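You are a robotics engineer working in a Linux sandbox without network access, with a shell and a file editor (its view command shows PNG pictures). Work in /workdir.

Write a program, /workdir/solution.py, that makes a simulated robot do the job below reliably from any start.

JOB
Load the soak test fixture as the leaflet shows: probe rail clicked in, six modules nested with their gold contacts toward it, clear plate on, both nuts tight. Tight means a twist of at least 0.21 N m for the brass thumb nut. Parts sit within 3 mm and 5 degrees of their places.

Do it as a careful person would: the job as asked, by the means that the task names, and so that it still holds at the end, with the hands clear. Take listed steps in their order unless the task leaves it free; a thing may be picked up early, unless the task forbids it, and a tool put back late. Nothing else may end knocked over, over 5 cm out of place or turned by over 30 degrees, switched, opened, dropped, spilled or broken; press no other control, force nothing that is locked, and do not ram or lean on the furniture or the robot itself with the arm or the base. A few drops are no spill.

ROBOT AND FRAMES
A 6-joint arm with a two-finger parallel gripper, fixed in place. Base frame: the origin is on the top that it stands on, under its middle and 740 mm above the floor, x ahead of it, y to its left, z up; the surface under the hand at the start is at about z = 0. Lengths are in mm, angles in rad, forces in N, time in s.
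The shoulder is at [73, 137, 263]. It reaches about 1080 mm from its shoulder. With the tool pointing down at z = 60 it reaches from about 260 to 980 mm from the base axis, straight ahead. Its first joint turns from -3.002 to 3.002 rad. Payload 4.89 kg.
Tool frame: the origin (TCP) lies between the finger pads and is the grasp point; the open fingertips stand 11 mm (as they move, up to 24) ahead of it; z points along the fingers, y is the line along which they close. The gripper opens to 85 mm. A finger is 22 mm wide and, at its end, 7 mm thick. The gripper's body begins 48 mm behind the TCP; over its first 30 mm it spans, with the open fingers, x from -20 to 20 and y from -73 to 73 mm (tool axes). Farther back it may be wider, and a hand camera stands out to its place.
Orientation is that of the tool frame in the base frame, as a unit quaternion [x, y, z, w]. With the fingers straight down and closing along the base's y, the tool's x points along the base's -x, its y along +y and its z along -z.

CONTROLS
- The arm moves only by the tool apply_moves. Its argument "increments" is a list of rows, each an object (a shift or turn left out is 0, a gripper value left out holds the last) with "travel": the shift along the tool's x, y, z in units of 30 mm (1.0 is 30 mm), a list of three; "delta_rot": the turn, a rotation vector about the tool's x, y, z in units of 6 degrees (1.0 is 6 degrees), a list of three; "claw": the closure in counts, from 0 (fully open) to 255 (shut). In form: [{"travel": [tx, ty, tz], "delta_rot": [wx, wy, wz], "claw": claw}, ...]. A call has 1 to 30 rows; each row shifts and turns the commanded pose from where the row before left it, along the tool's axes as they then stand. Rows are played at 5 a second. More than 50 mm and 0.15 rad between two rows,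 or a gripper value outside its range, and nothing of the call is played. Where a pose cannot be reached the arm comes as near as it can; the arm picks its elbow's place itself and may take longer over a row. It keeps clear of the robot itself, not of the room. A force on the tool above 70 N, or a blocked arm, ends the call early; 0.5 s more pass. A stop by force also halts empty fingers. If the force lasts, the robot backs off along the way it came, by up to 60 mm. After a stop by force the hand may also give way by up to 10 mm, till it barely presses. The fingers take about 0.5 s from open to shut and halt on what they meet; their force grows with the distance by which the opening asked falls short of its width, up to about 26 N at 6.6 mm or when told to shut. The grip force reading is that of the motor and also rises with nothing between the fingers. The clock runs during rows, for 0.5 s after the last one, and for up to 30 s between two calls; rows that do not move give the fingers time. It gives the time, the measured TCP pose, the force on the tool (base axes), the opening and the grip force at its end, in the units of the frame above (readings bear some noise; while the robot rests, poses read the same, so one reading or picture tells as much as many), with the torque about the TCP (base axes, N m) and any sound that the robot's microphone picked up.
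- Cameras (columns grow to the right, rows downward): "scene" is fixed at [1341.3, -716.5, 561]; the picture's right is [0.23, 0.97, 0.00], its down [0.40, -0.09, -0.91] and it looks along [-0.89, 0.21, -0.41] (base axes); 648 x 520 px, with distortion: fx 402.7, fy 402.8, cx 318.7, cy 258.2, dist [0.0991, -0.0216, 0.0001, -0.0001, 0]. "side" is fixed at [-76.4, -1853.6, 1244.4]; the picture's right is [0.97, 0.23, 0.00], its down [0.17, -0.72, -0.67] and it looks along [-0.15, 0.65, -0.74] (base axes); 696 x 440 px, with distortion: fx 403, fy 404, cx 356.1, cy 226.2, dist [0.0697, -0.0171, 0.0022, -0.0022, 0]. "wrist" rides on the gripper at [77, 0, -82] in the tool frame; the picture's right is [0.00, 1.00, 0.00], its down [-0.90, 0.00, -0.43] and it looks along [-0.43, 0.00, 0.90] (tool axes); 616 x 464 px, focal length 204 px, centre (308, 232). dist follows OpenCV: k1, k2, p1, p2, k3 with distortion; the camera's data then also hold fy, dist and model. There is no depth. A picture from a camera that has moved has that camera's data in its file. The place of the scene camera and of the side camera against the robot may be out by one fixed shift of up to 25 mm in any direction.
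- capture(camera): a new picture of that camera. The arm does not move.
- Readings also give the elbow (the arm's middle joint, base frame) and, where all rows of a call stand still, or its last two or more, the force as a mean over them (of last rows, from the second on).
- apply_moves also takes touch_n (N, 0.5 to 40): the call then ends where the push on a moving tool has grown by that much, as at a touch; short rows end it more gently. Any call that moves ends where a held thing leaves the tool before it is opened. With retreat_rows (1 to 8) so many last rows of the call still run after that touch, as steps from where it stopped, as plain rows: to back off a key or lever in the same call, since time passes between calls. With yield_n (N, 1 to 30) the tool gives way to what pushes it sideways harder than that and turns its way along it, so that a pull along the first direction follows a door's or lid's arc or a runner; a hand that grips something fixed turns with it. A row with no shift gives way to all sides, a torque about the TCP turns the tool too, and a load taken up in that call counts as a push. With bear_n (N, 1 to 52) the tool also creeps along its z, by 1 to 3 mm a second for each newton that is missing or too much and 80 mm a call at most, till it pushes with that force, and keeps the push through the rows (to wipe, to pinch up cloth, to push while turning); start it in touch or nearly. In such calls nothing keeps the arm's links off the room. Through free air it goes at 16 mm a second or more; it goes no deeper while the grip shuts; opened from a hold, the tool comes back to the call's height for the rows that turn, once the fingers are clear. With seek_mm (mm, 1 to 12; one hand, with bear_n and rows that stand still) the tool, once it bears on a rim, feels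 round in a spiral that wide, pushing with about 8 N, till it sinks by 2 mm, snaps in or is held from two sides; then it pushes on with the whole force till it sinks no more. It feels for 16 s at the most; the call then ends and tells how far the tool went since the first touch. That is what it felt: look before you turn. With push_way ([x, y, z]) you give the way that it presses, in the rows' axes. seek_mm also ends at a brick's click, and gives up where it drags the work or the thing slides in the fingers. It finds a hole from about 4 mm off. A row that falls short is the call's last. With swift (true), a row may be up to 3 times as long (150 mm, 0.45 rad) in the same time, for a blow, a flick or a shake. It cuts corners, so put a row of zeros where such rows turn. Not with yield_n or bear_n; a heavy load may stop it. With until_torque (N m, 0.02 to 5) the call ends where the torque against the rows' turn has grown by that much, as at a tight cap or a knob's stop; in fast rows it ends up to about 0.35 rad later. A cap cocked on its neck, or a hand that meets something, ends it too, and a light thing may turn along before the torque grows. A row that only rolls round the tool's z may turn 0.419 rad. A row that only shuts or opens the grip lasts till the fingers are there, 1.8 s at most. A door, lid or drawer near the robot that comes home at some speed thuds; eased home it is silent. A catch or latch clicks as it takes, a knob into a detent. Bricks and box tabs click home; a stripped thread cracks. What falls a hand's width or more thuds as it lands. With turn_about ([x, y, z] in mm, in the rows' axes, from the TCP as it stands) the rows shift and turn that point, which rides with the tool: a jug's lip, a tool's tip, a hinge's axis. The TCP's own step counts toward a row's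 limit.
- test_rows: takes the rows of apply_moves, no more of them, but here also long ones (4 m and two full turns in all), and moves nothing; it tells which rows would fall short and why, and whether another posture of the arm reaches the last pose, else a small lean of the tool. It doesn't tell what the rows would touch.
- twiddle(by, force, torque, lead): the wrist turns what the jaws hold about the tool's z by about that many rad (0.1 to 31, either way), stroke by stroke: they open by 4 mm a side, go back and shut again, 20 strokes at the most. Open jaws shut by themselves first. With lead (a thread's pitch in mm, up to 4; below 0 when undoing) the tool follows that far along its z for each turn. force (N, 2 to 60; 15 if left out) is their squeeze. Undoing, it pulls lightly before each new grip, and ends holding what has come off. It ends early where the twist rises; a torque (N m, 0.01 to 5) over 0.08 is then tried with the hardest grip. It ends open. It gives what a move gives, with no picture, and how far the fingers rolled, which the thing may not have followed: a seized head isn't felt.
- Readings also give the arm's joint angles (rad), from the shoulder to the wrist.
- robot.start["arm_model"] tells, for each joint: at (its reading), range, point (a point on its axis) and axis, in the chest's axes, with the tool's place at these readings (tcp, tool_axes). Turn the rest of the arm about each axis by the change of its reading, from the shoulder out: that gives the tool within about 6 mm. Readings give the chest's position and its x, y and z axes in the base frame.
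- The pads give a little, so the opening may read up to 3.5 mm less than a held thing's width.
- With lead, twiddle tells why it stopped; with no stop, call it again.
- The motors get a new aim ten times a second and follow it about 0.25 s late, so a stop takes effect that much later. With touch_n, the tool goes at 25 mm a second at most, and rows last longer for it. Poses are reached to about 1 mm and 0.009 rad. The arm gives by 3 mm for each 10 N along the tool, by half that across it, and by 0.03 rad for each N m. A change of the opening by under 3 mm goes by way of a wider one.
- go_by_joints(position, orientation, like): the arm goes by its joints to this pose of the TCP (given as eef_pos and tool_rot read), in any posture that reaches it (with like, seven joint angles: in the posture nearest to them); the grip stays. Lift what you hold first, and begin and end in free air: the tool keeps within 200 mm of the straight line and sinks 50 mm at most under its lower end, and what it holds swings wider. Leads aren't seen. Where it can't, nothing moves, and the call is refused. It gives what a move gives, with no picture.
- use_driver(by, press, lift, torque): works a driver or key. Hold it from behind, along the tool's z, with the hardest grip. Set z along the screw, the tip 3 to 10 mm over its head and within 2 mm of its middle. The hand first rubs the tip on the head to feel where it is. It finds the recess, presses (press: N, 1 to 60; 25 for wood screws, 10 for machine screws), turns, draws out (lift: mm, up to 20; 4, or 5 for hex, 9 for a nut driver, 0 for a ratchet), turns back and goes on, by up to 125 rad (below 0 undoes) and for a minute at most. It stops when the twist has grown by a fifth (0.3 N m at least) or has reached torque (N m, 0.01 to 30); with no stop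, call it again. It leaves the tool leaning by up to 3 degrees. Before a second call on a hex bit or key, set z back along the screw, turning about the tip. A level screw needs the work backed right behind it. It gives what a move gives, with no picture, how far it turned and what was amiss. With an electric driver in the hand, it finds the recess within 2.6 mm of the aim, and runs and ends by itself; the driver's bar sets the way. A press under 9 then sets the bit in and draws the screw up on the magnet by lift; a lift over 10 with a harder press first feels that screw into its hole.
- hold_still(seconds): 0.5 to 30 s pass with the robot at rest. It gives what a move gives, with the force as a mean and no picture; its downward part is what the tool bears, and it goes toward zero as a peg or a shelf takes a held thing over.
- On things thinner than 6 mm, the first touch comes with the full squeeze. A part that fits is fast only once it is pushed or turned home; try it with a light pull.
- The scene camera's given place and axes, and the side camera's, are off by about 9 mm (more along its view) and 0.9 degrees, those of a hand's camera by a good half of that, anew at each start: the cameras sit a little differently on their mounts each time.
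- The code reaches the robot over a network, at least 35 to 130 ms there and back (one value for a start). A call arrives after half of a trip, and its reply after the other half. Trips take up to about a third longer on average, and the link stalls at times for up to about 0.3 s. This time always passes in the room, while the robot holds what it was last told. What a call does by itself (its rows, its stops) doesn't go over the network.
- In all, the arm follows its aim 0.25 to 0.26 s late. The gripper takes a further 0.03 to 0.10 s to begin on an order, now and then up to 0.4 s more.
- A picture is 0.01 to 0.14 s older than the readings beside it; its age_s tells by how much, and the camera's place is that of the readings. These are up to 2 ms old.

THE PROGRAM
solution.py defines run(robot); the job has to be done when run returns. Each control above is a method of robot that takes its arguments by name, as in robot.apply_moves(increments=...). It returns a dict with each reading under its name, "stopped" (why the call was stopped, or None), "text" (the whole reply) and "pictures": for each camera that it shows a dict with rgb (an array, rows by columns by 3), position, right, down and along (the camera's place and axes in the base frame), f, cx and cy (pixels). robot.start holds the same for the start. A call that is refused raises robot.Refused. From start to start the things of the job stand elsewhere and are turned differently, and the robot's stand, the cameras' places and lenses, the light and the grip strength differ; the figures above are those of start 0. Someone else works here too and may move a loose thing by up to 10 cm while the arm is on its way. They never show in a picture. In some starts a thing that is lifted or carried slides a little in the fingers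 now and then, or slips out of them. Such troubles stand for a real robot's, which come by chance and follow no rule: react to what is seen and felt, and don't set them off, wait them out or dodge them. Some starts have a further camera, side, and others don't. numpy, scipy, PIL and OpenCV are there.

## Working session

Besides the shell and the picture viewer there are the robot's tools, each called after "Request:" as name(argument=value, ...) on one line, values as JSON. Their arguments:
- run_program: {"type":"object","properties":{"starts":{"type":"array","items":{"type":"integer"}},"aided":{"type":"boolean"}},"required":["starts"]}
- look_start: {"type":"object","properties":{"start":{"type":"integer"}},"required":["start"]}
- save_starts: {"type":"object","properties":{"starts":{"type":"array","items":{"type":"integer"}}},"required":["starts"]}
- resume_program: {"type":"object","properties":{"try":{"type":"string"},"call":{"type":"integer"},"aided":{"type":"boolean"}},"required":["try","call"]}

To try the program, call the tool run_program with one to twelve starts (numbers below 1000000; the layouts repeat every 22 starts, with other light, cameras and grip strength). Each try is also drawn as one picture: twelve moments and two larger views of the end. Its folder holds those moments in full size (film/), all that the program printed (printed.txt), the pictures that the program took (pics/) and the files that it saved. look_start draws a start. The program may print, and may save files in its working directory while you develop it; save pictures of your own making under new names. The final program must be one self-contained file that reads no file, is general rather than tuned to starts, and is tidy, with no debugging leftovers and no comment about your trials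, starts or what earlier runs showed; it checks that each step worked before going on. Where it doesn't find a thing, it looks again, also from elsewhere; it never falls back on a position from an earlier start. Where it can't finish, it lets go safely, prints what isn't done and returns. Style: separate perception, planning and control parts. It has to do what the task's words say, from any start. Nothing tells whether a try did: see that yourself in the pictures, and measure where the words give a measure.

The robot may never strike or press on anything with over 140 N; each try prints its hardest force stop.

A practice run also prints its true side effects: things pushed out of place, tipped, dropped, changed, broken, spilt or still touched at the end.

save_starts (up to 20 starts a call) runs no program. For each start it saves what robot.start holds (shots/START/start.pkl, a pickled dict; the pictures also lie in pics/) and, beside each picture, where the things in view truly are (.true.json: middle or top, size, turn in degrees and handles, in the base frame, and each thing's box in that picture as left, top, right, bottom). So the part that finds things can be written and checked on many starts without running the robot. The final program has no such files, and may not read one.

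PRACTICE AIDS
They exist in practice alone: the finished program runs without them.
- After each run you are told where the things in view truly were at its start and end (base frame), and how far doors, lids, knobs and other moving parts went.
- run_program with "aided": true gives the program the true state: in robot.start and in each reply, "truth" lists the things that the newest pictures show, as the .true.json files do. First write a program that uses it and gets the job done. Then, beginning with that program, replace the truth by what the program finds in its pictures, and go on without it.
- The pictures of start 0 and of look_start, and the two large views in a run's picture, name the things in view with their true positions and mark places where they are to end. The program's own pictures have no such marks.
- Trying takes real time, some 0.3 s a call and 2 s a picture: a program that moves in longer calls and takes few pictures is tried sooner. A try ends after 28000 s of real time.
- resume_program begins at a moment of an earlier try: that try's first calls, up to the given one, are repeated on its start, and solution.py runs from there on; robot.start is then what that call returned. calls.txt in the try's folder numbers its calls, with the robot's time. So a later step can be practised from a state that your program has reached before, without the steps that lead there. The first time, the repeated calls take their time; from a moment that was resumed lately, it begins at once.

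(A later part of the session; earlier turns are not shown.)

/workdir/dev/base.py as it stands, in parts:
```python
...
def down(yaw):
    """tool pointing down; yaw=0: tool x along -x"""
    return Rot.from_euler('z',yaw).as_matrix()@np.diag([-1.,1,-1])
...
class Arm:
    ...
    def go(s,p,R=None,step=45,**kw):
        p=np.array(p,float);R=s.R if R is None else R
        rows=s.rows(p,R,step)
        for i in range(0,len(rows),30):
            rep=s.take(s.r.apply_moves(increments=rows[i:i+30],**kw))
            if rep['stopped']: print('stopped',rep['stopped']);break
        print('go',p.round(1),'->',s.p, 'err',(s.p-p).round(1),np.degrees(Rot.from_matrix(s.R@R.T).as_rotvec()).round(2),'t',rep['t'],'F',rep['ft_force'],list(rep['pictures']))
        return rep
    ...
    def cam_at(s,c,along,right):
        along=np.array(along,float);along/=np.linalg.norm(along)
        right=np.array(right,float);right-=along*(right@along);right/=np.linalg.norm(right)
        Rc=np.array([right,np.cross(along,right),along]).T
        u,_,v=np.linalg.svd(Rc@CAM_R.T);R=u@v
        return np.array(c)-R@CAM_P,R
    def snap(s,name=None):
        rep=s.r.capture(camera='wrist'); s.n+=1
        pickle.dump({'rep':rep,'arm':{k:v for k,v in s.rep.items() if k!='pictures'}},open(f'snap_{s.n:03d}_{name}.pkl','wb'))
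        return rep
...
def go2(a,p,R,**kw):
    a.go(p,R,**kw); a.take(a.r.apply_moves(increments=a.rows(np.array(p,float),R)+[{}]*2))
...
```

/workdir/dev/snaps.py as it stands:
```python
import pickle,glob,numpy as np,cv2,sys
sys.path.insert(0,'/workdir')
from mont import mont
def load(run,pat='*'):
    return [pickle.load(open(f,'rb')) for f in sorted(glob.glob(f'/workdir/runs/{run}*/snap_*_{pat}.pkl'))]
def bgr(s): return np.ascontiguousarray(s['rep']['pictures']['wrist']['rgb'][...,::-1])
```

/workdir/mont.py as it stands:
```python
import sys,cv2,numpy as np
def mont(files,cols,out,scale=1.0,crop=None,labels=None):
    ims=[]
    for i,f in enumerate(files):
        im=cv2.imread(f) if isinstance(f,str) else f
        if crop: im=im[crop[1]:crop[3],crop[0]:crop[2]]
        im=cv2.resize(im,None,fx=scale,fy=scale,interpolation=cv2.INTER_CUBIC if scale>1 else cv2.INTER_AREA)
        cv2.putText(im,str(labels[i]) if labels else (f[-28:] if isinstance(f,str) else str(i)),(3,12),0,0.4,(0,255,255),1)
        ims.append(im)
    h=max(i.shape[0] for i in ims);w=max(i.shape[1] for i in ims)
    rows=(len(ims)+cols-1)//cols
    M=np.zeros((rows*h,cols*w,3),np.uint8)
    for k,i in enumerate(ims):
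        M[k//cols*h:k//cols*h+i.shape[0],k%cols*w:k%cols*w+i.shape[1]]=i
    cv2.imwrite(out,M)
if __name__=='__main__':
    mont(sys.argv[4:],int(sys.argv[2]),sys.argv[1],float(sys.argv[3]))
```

View /workdir/tmp/a.png

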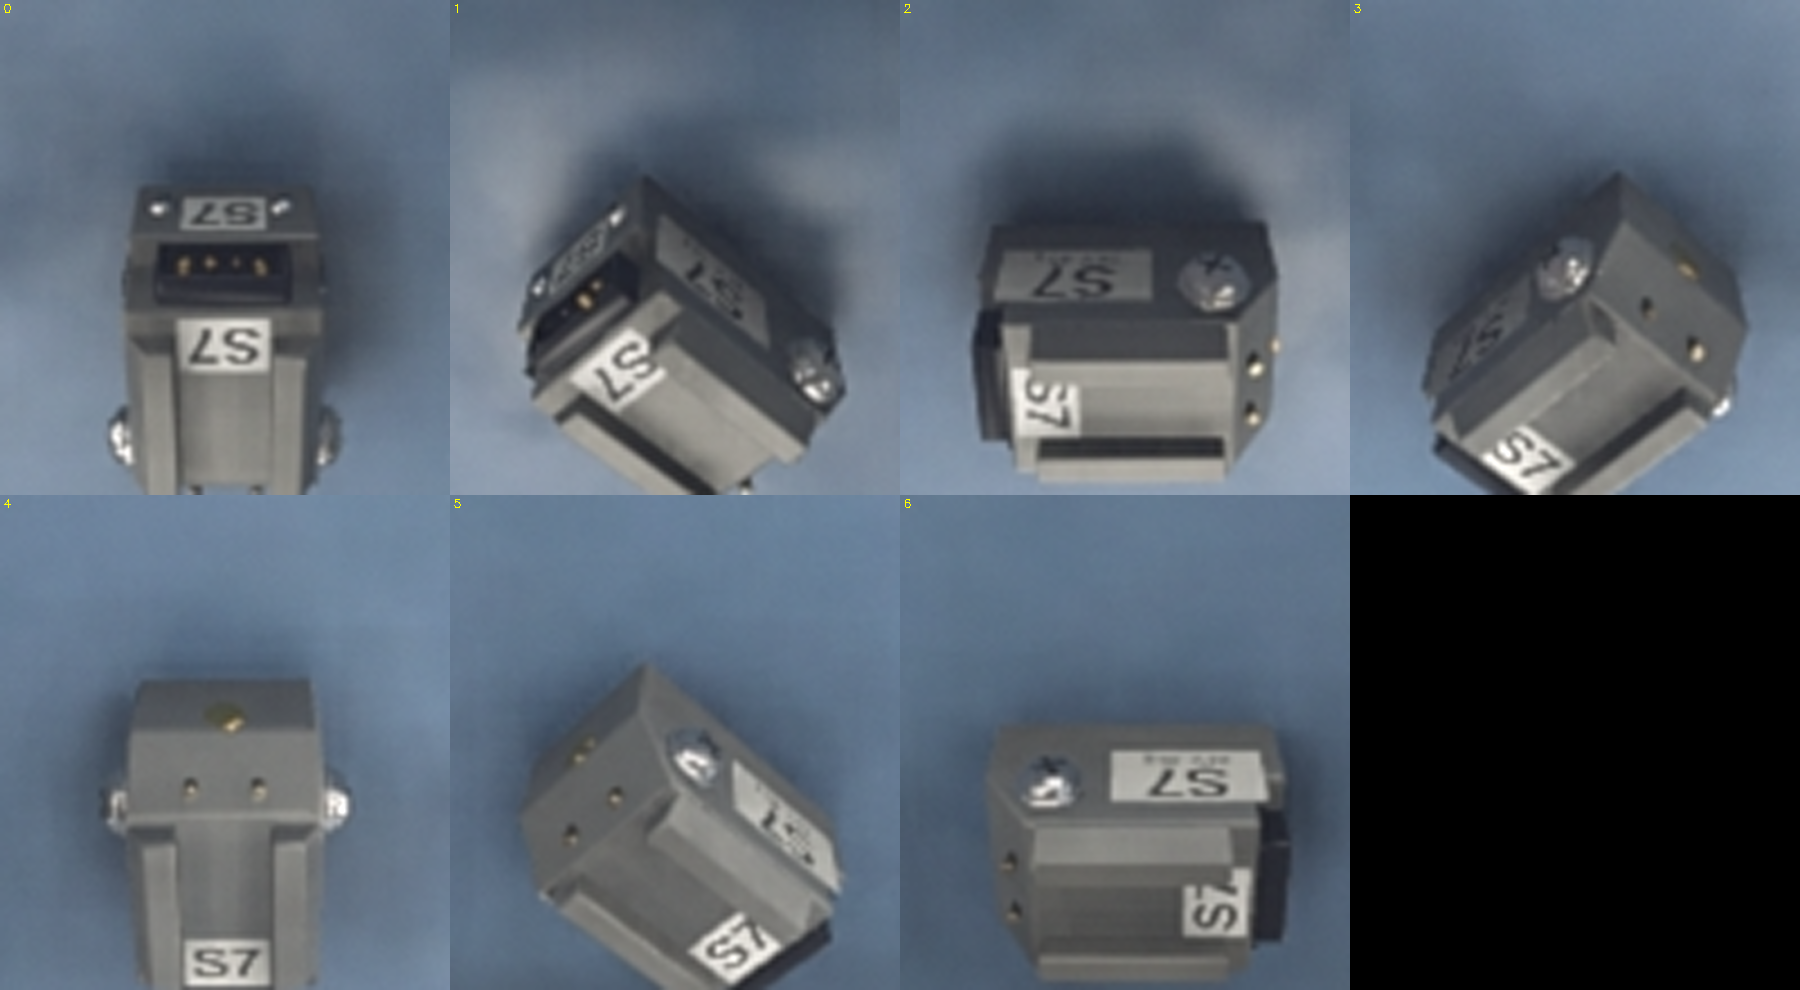

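View /workdir/tmp/b.png

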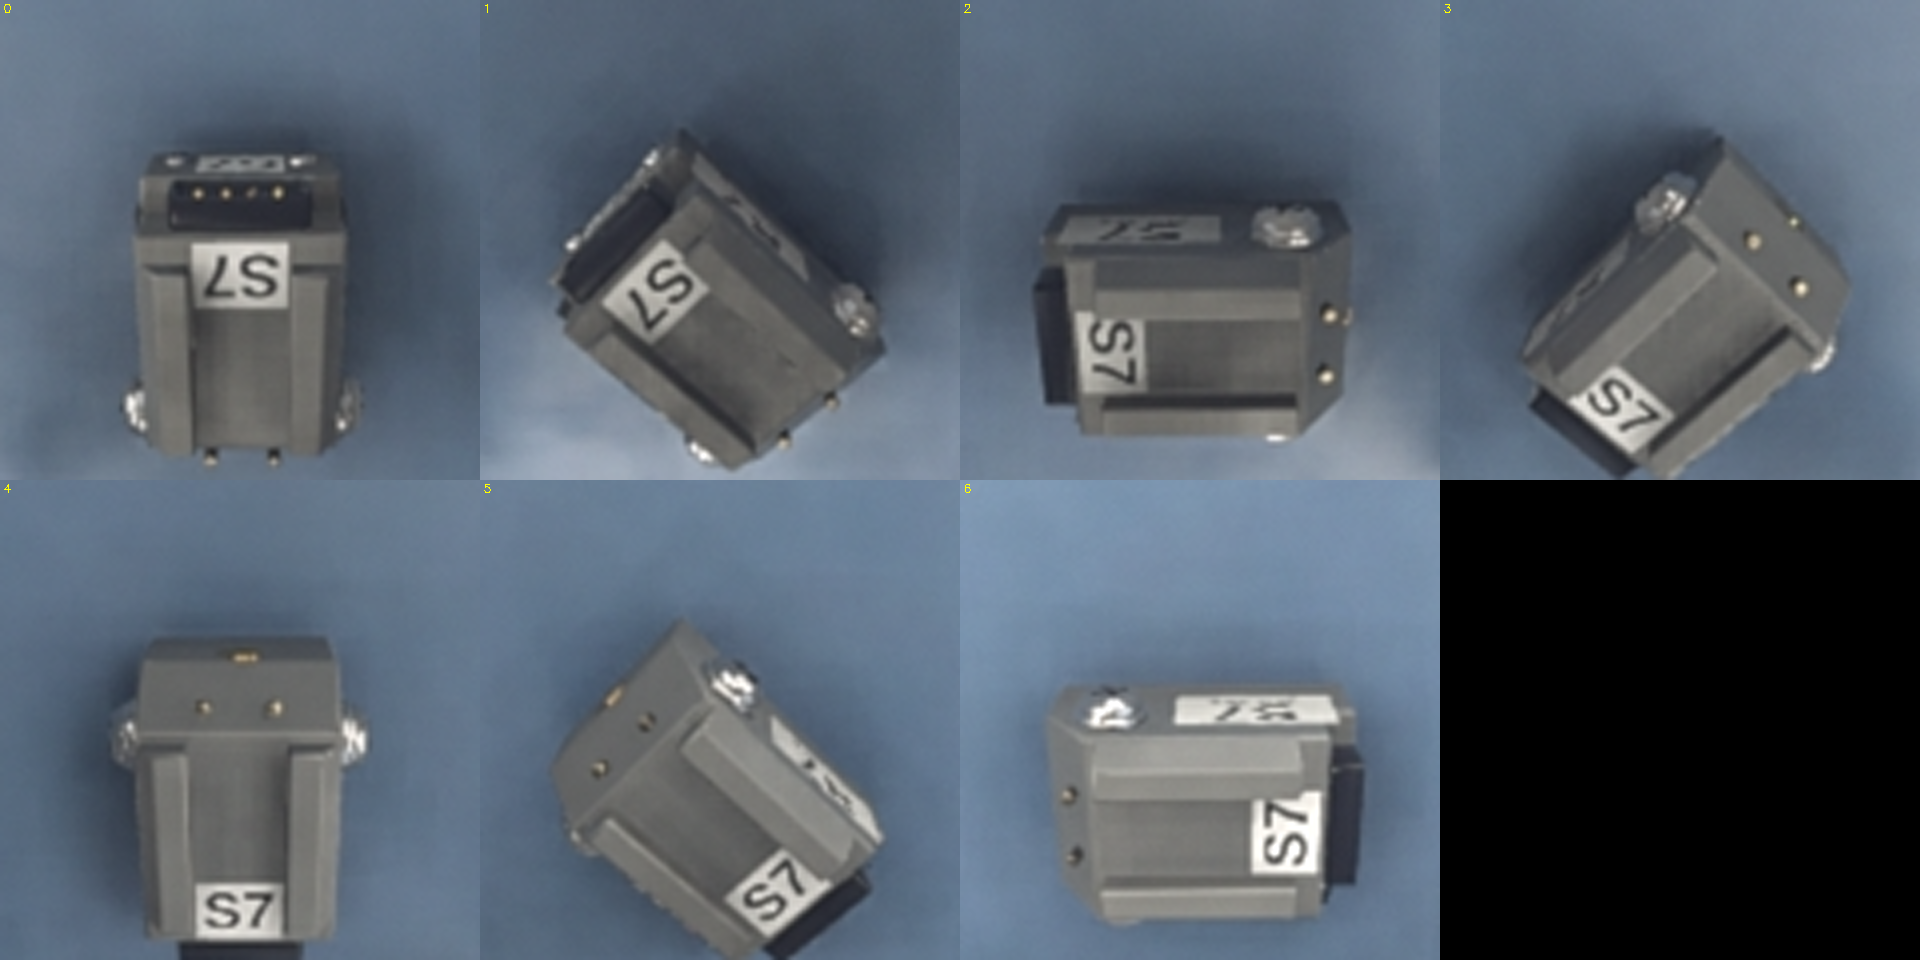

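View /workdir/tmp/c.png

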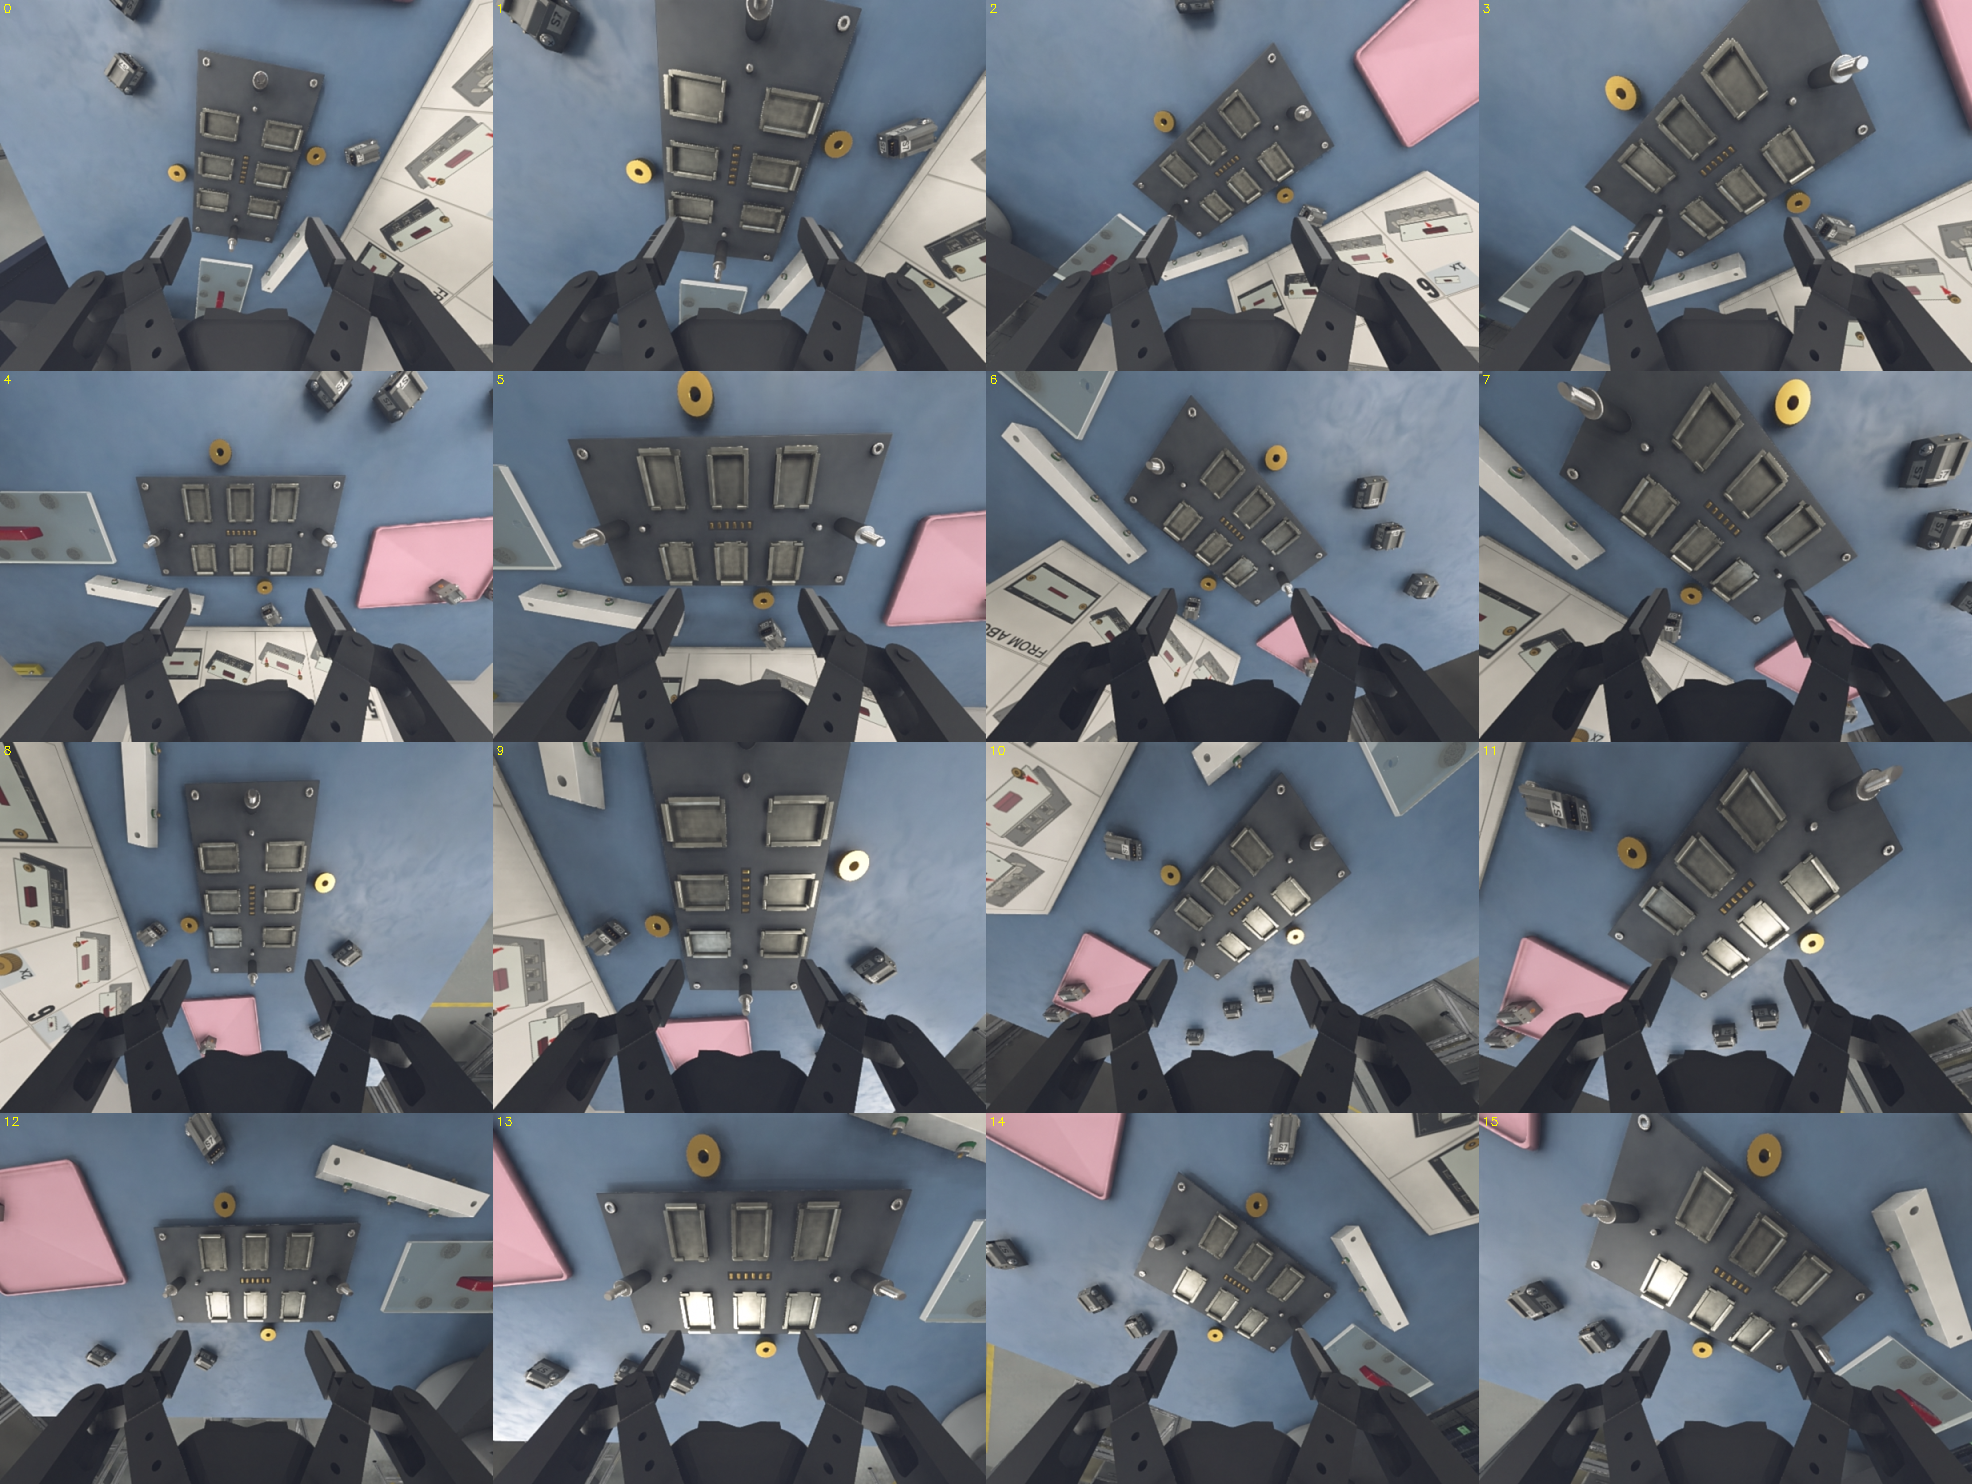

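View /workdir/runs/005_start1/pics/000_wrist.png

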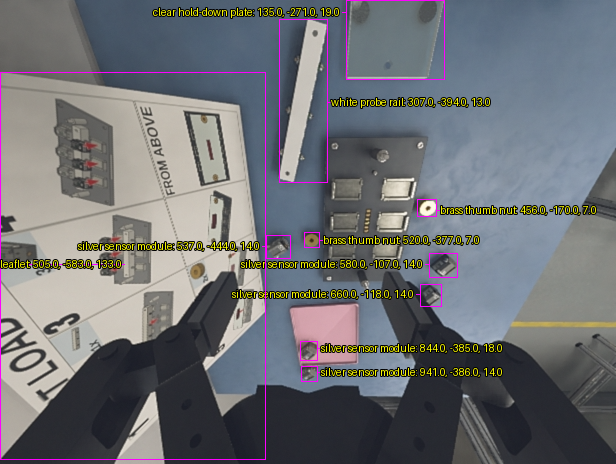

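```bash
cd /workdir; cat dev/base.py > solution.py; cat >> solution.py <<'E'
def run(robot):
    a=Arm(robot)
    D=np.radians
    a.go([450,-250,330],down(0))
    n=np.array([0,0.81,0.59]); c=np.array([505,-583,133]); up=np.array([0,-0.59,0.81])
    a.go([505,-300,330],down(-np.pi/2))
    R=np.array([-up,[1,0,0],-n]).T
    if np.linalg.det(R)<0: R[:,1]*=-1
    u,_,v=np.linalg.svd(R);R=u@v
    for (dx,du) in [(145,45),(50,45),(-50,45),(-50,95),(-145,95),(-145,45),(-145,-50),(-50,-50),(50,-50),(145,-50)]:
        p=c+n*35+[dx,0,0]+up*(du+62)
        go2(a,p,R); a.snap('leaf')
    a.go([505,-300,330],down(-np.pi/2))
    # fixture from its front side, low
    for x in [380,490,600]:
        p,R=a.cam_at([x,-120,90],[0,-1,-0.3],[1,0,0])
        a.go(p+[0,0,80],R); 
        R=down(-np.pi/2)@Rot.from_euler('y',D(-35)).as_matrix()
        go2(a,[x,-230,110],R); a.snap('fixside')
    a.go([490,-280,200],down(0))
    for y in [-240,-280,-320]:
      for x in [470,560,660]:
        go2(a,[x,y,95],down(0)); a.snap('fixtop')
    a.go([330,-394,150],down(0))
    for yaw in [-14,-60,-104,-150]:
        y=D(yaw)
        go2(a,[307,-394,70],down(y)); a.snap('rail')
    a.go([160,-300,200],down(D(-150)))
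    for yaw in [-180,-135,-90,-45,0]:
        y=D(yaw)
        go2(a,[135,-290,160],down(y)); a.snap('plate')
E
```

```text
(no output)
```

Request:
run_program(starts=[1], aided=true)

```text
start 1: the program ran to its end; ended at 102 s after 102 calls; force stops 0; side effects: none; picture: runs/007_start1/film.png
truly, at the start (base frame, mm): silver sensor module middle [844.0, -385.0, 18.0], turned -128.0 degrees; silver sensor module middle [660.0, -118.0, 14.0], turned 54.0 degrees; silver sensor module middle [791.0, -116.0, 14.0], turned -135.0 degrees; silver sensor module middle [580.0, -107.0, 14.0], turned -128.0 degrees; silver sensor module middle [941.0, -386.0, 14.0], turned -140.0 degrees; silver sensor module middle [537.0, -444.0, 14.0], turned 33.0 degrees; clear hold-down plate middle [135.0, -271.0, 19.0], turned 179.0 degrees; white probe rail middle [307.0, -394.0, 13.0], turned -14.0 degrees; brass thumb nut middle [456.0, -170.0, 7.0], turned 27.0 degrees; brass thumb nut middle [520.0, -377.0, 7.0], turned 117.0 degrees; leaflet middle [505.0, -583.0, 133.0], turned 180.0 degrees
truly, at the end (base frame, mm): silver sensor module middle [844.0, -385.0, 18.0], turned -128.0 degrees; silver sensor module middle [660.0, -118.0, 14.0], turned 54.0 degrees; silver sensor module middle [791.0, -116.0, 14.0], turned -135.0 degrees; silver sensor module middle [580.0, -107.0, 14.0], turned -128.0 degrees; silver sensor module middle [941.0, -386.0, 14.0], turned -140.0 degrees; silver sensor module middle [537.0, -444.0, 14.0], turned 33.0 degrees; clear hold-down plate middle [135.0, -271.0, 19.0], turned 179.0 degrees; white probe rail middle [307.0, -394.0, 13.0], turned -14.0 degrees; brass thumb nut middle [456.0, -170.0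, 7.0], turned 27.0 degrees; brass thumb nut middle [520.0, -377.0, 7.0], turned 117.0 degrees
0.3, 0.3, 0.3] []
go [ 490. -280.  200.] -> [ 490.7 -280.1  202.5] err [ 0.7 -0.1  2.5] [ 0.11 -0.46  0.34] t 46.1 F [-0.1, 0.2, 0.4] []
go [ 470. -240.   95.] -> [ 470.3 -238.5   92.4] err [ 0.3  1.5 -2.6] [-0.11  0.23 -0.34] t 47.3 F [0.1, 0.1, 0.5] []
go [ 560. -240.   95.] -> [ 559.7 -240.6   95.3] err [-0.3 -0.6  0.3] [0.   0.34 0.23] t 49.7 F [-0.6, 0.8, 0.4] []
go [ 660. -240.   95.] -> [ 661.9 -238.5   96.6] err [1.9 1.5 1.6] [-0.23 -0.11 -0.23] t 52.5 F [0.0, 1.1, -0.1] []
go [ 470. -280.   95.] -> [ 468.1 -280.4   96.3] err [-1.9 -0.4  1.3] [ 0.34 -0.34  0.46] t 55.3 F [-0.5, -0.8, -0.3] []
go [ 560. -280.   95.] -> [ 559.  -279.1   94.6] err [-1.   0.9 -0.4] [-0.23  0.    0.34] t 58.3 F [-0.4, -0.6, 0.2] []
go [ 660. -280.   95.] -> [ 660.1 -281.9   94.5] err [ 0.1 -1.9 -0.5] [ 0.34  0.11 -0.34] t 60.7 F [0.9, 0.3, -0.7] []
go [ 470. -320.   95.] -> [ 471.7 -319.3   95. ] err [1.7 0.7 0. ] [-0.11 -0.23  0.34] t 64.3 F [-0.8, -0.1, -0.4] []
go [ 560. -320.   95.] -> [ 558.  -321.1   94.1] err [-2.  -1.1 -0.9] [ 0.23 -0.23 -0.23] t 67.3 F [0.0, -0.4, -0.1] []
go [ 660. -320.   95.] -> [ 661.5 -317.3   95.4] err [1.5 2.7 0.4] [0.11 0.34 0.11] t 69.7 F [0.3, 0.7, -0.9] []
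go [ 330. -394.  150.] -> [ 332.2 -395.3  149.9] err [ 2.2 -1.3 -0.1] [ 0.23 -0.23  0.34] t 73.3 F [-0.6, -0.5, 0.5] []
go [ 307. -394.   70.] -> [ 305.2 -394.    69.8] err [-1.8  0.  -0.2] [-0.11  0.01 -0.25] t 74.4 F [-0.6, -0.5, 0.5] []
go [ 307. -394.   70.] -> [ 306.4 -394.9   70.3] err [-0.6 -0.9  0.3] [-0.04  0.16  0.25] t 77.5 F [-0.4, 0.5, 0.1] []
go [ 307. -394.   70.] -> [ 306.8 -394.9   69.5] err [-0.2 -0.9 -0.5] [-0.04 -0.32  0.03] t 80.7 F [-1.1, -0.5, 0.1] []
go [ 307. -394.   70.] -> [ 307.6 -393.7   70.5] err [0.6 0.3 0.5] [-0.22 -0.06 -0.09] t 84.0 F [0.0, 0.4, 0.2] []
go [ 160. -300.  200.] -> [ 160.4 -301.5  200.4] err [ 0.4 -1.5  0.4] [ 0.06 -0.22  0.13] t 86.8 F [0.0, 0.3, 0.5] []
go [ 135. -290.  160.] -> [ 134.7 -289.   158.6] err [-0.3  1.  -1.4] [ 0.46  0.23 -0.34] t 88.3 F [0.0, -0.4, 0.1] []
go [ 135. -290.  160.] -> [ 133.7 -290.8  160.9] err [-1.3 -0.8  0.9] [-0.15  0.06  0.03] t 91.4 F [-0.7, 0.0, -0.3] []
go [ 135. -290.  160.] -> [ 135.1 -289.9  158.8] err [ 0.1  0.1 -1.2] [ 0.08 -0.08  0.16] t 94.4 F [-0.2, -0.5, 0.3] []
go [ 135. -290.  160.] -> [ 135.1 -289.9  160.4] err [0.1 0.1 0.4] [ 0.21 -0.09 -0.28] t 97.4 F [-0.5, -0.6, 0.2] []
go [ 135. -290.  160.] -> [ 135.1 -289.6  160.4] err [0.1 0.4 0.4] [0.   0.23 0.34] t 100.5 F [0.2, -0.4, 0.2] []
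```

```bash
cd /workdir; head -24 runs/007_start1/printed.txt | cut -c1-200; python3 - <<'E'
import sys; sys.path.insert(0,'dev')
from snaps import *
S=load('007','leaf')
mont([np.ascontiguousarray(bgr(s)[::-1,::-1]) for s in S],3,'tmp/a.png',1.55,crop=(100,160,516,464))
S=load('007','fixside')+load('007','rail')
mont([bgr(s) for s in S],3,'tmp/b.png',1.05)
E
```

```text
go [ 450. -250.  330.] -> [ 449.8 -250.1  330.3] err [-0.2 -0.1  0.3] [-0.34  0.    0.11] t 1.4 F [-0.7, 0.8, -0.8] []
go [ 505. -300.  330.] -> [ 505.2 -300.7  329.3] err [ 0.2 -0.7 -0.7] [ 0.41  0.24 -0.32] t 4.4 F [0.4, -0.4, 0.0] []
go [ 650.  -617.8  240.3] -> [ 648.4 -615.9  241.5] err [-1.6  1.9  1.2] [ 0.29 -0.07 -0.14] t 6.6 F [0.2, -0.6, 0.2] []
go [ 555.  -617.8  240.3] -> [ 555.6 -616.2  240.1] err [ 0.6  1.6 -0.2] [ 0.11 -0.11 -0.22] t 9.0 F [0.1, 0.8, -0.8] []
go [ 455.  -617.8  240.3] -> [ 454.  -617.4  241.1] err [-1.   0.4  0.8] [-0.14  0.22 -0.11] t 11.6 F [0.8, 0.4, -0.3] []
go [ 455.  -647.3  280.8] -> [ 455.2 -648.7  279.7] err [ 0.2 -1.4 -1.1] [0.   0.   0.18] t 13.8 F [0.3, 0.2, 0.5] []
go [ 360.  -647.3  280.8] -> [ 360.3 -647.4  282.1] err [ 0.3 -0.1  1.3] [ 0.29 -0.07 -0.14] t 16.2 F [0.3, -0.1, -1.1] []
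go [ 360.  -617.8  240.3] -> [ 359.8 -618.   238.3] err [-0.2 -0.2 -2. ] [-0.07  0.29  0.22] t 18.4 F [-0.4, 0.4, 0.1] []
go [ 360.  -561.7  163.4] -> [ 359.2 -561.2  162.9] err [-0.8  0.5 -0.5] [-0.07 -0.22 -0.07] t 20.9 F [-0.3, 0.7, -0.3] []
go [ 455.  -561.7  163.4] -> [ 456.7 -560.5  164.3] err [1.7 1.2 0.9] [ 0.11 -0.04 -0.07] t 23.6 F [0.5, -0.9, -0.2] []
go [ 555.  -561.7  163.4] -> [ 554.7 -561.6  164.4] err [-0.3  0.1  1. ] [-0.18  0.04  0.25] t 26.1 F [-1.3, 0.3, 1.2] []
go [ 650.  -561.7  163.4] -> [ 651.1 -561.   162.1] err [ 1.1  0.7 -1.3] [0.37 0.29 0.03] t 28.6 F [-0.5, 0.0, 0.0] []
go [ 505. -300.  330.] -> [ 507.4 -299.9  331.1] err [2.4 0.1 1.1] [-0.4  -0.24 -0.08] t 32.0 F [-0.1, 0.3, -0.1] []
go [ 380.  -232.5  171.9] -> [ 375.8 -232.1  173. ] err [-4.2  0.4  1.1] [0.61 0.13 0.3 ] t 33.8 F [-0.1, 0.0, 0.4] []
go [ 380. -230.  110.] -> [ 379.8 -229.4  109. ] err [-0.2  0.6 -1. ] [-0.41  0.08 -0.28] t 34.7 F [-0.2, -0.1, -0.1] []
go [ 490.  -232.5  171.9] -> [ 490.2 -233.4  169.1] err [ 0.2 -0.9 -2.8] [-0.08  0.12 -0.14] t 37.3 F [-0.1, -0.2, 0.4] []
go [ 490. -230.  110.] -> [ 490.5 -229.5  110.4] err [0.5 0.5 0.4] [ 0.03 -0.26 -0.  ] t 38.3 F [0.4, -1.1, 1.2] []
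go [ 600.  -232.5  171.9] -> [ 599.6 -234.2  171.9] err [-0.4 -1.7 -0. ] [ 0.07 -0.1  -0.22] t 40.9 F [0.7, -0.2, 0.2] []
go [ 600. -230.  110.] -> [ 600.9 -229.2  110.8] err [0.9 0.8 0.8] [-0.15  0.08 -0.02] t 41.9 F [0.3, 0.3, 0.3] []
go [ 490. -280.  200.] -> [ 490.7 -280.1  202.5] err [ 0.7 -0.1  2.5] [ 0.11 -0.46  0.34] t 46.1 F [-0.1, 0.2, 0.4] []
go [ 470. -240.   95.] -> [ 470.3 -238.5   92.4] err [ 0.3  1.5 -2.6] [-0.11  0.23 -0.34] t 47.3 F [0.1, 0.1, 0.5] []
go [ 560. -240.   95.] -> [ 559.7 -240.6   95.3] err [-0.3 -0.6  0.3] [0.   0.34 0.23] t 49.7 F [-0.6, 0.8, 0.4] []
go [ 660. -240.   95.] -> [ 661.9 -238.5   96.6] err [1.9 1.5 1.6] [-0.23 -0.11 -0.23] t 52.5 F [0.0, 1.1, -0.1] []
go [ 470. -280.   95.] -> [ 468.1 -280.4   96.3] err [-1.9 -0.4  1.3] [ 0.34 -0.34  0.46] t 55.3 F [-0.5, -0.8, -0.3] []
```

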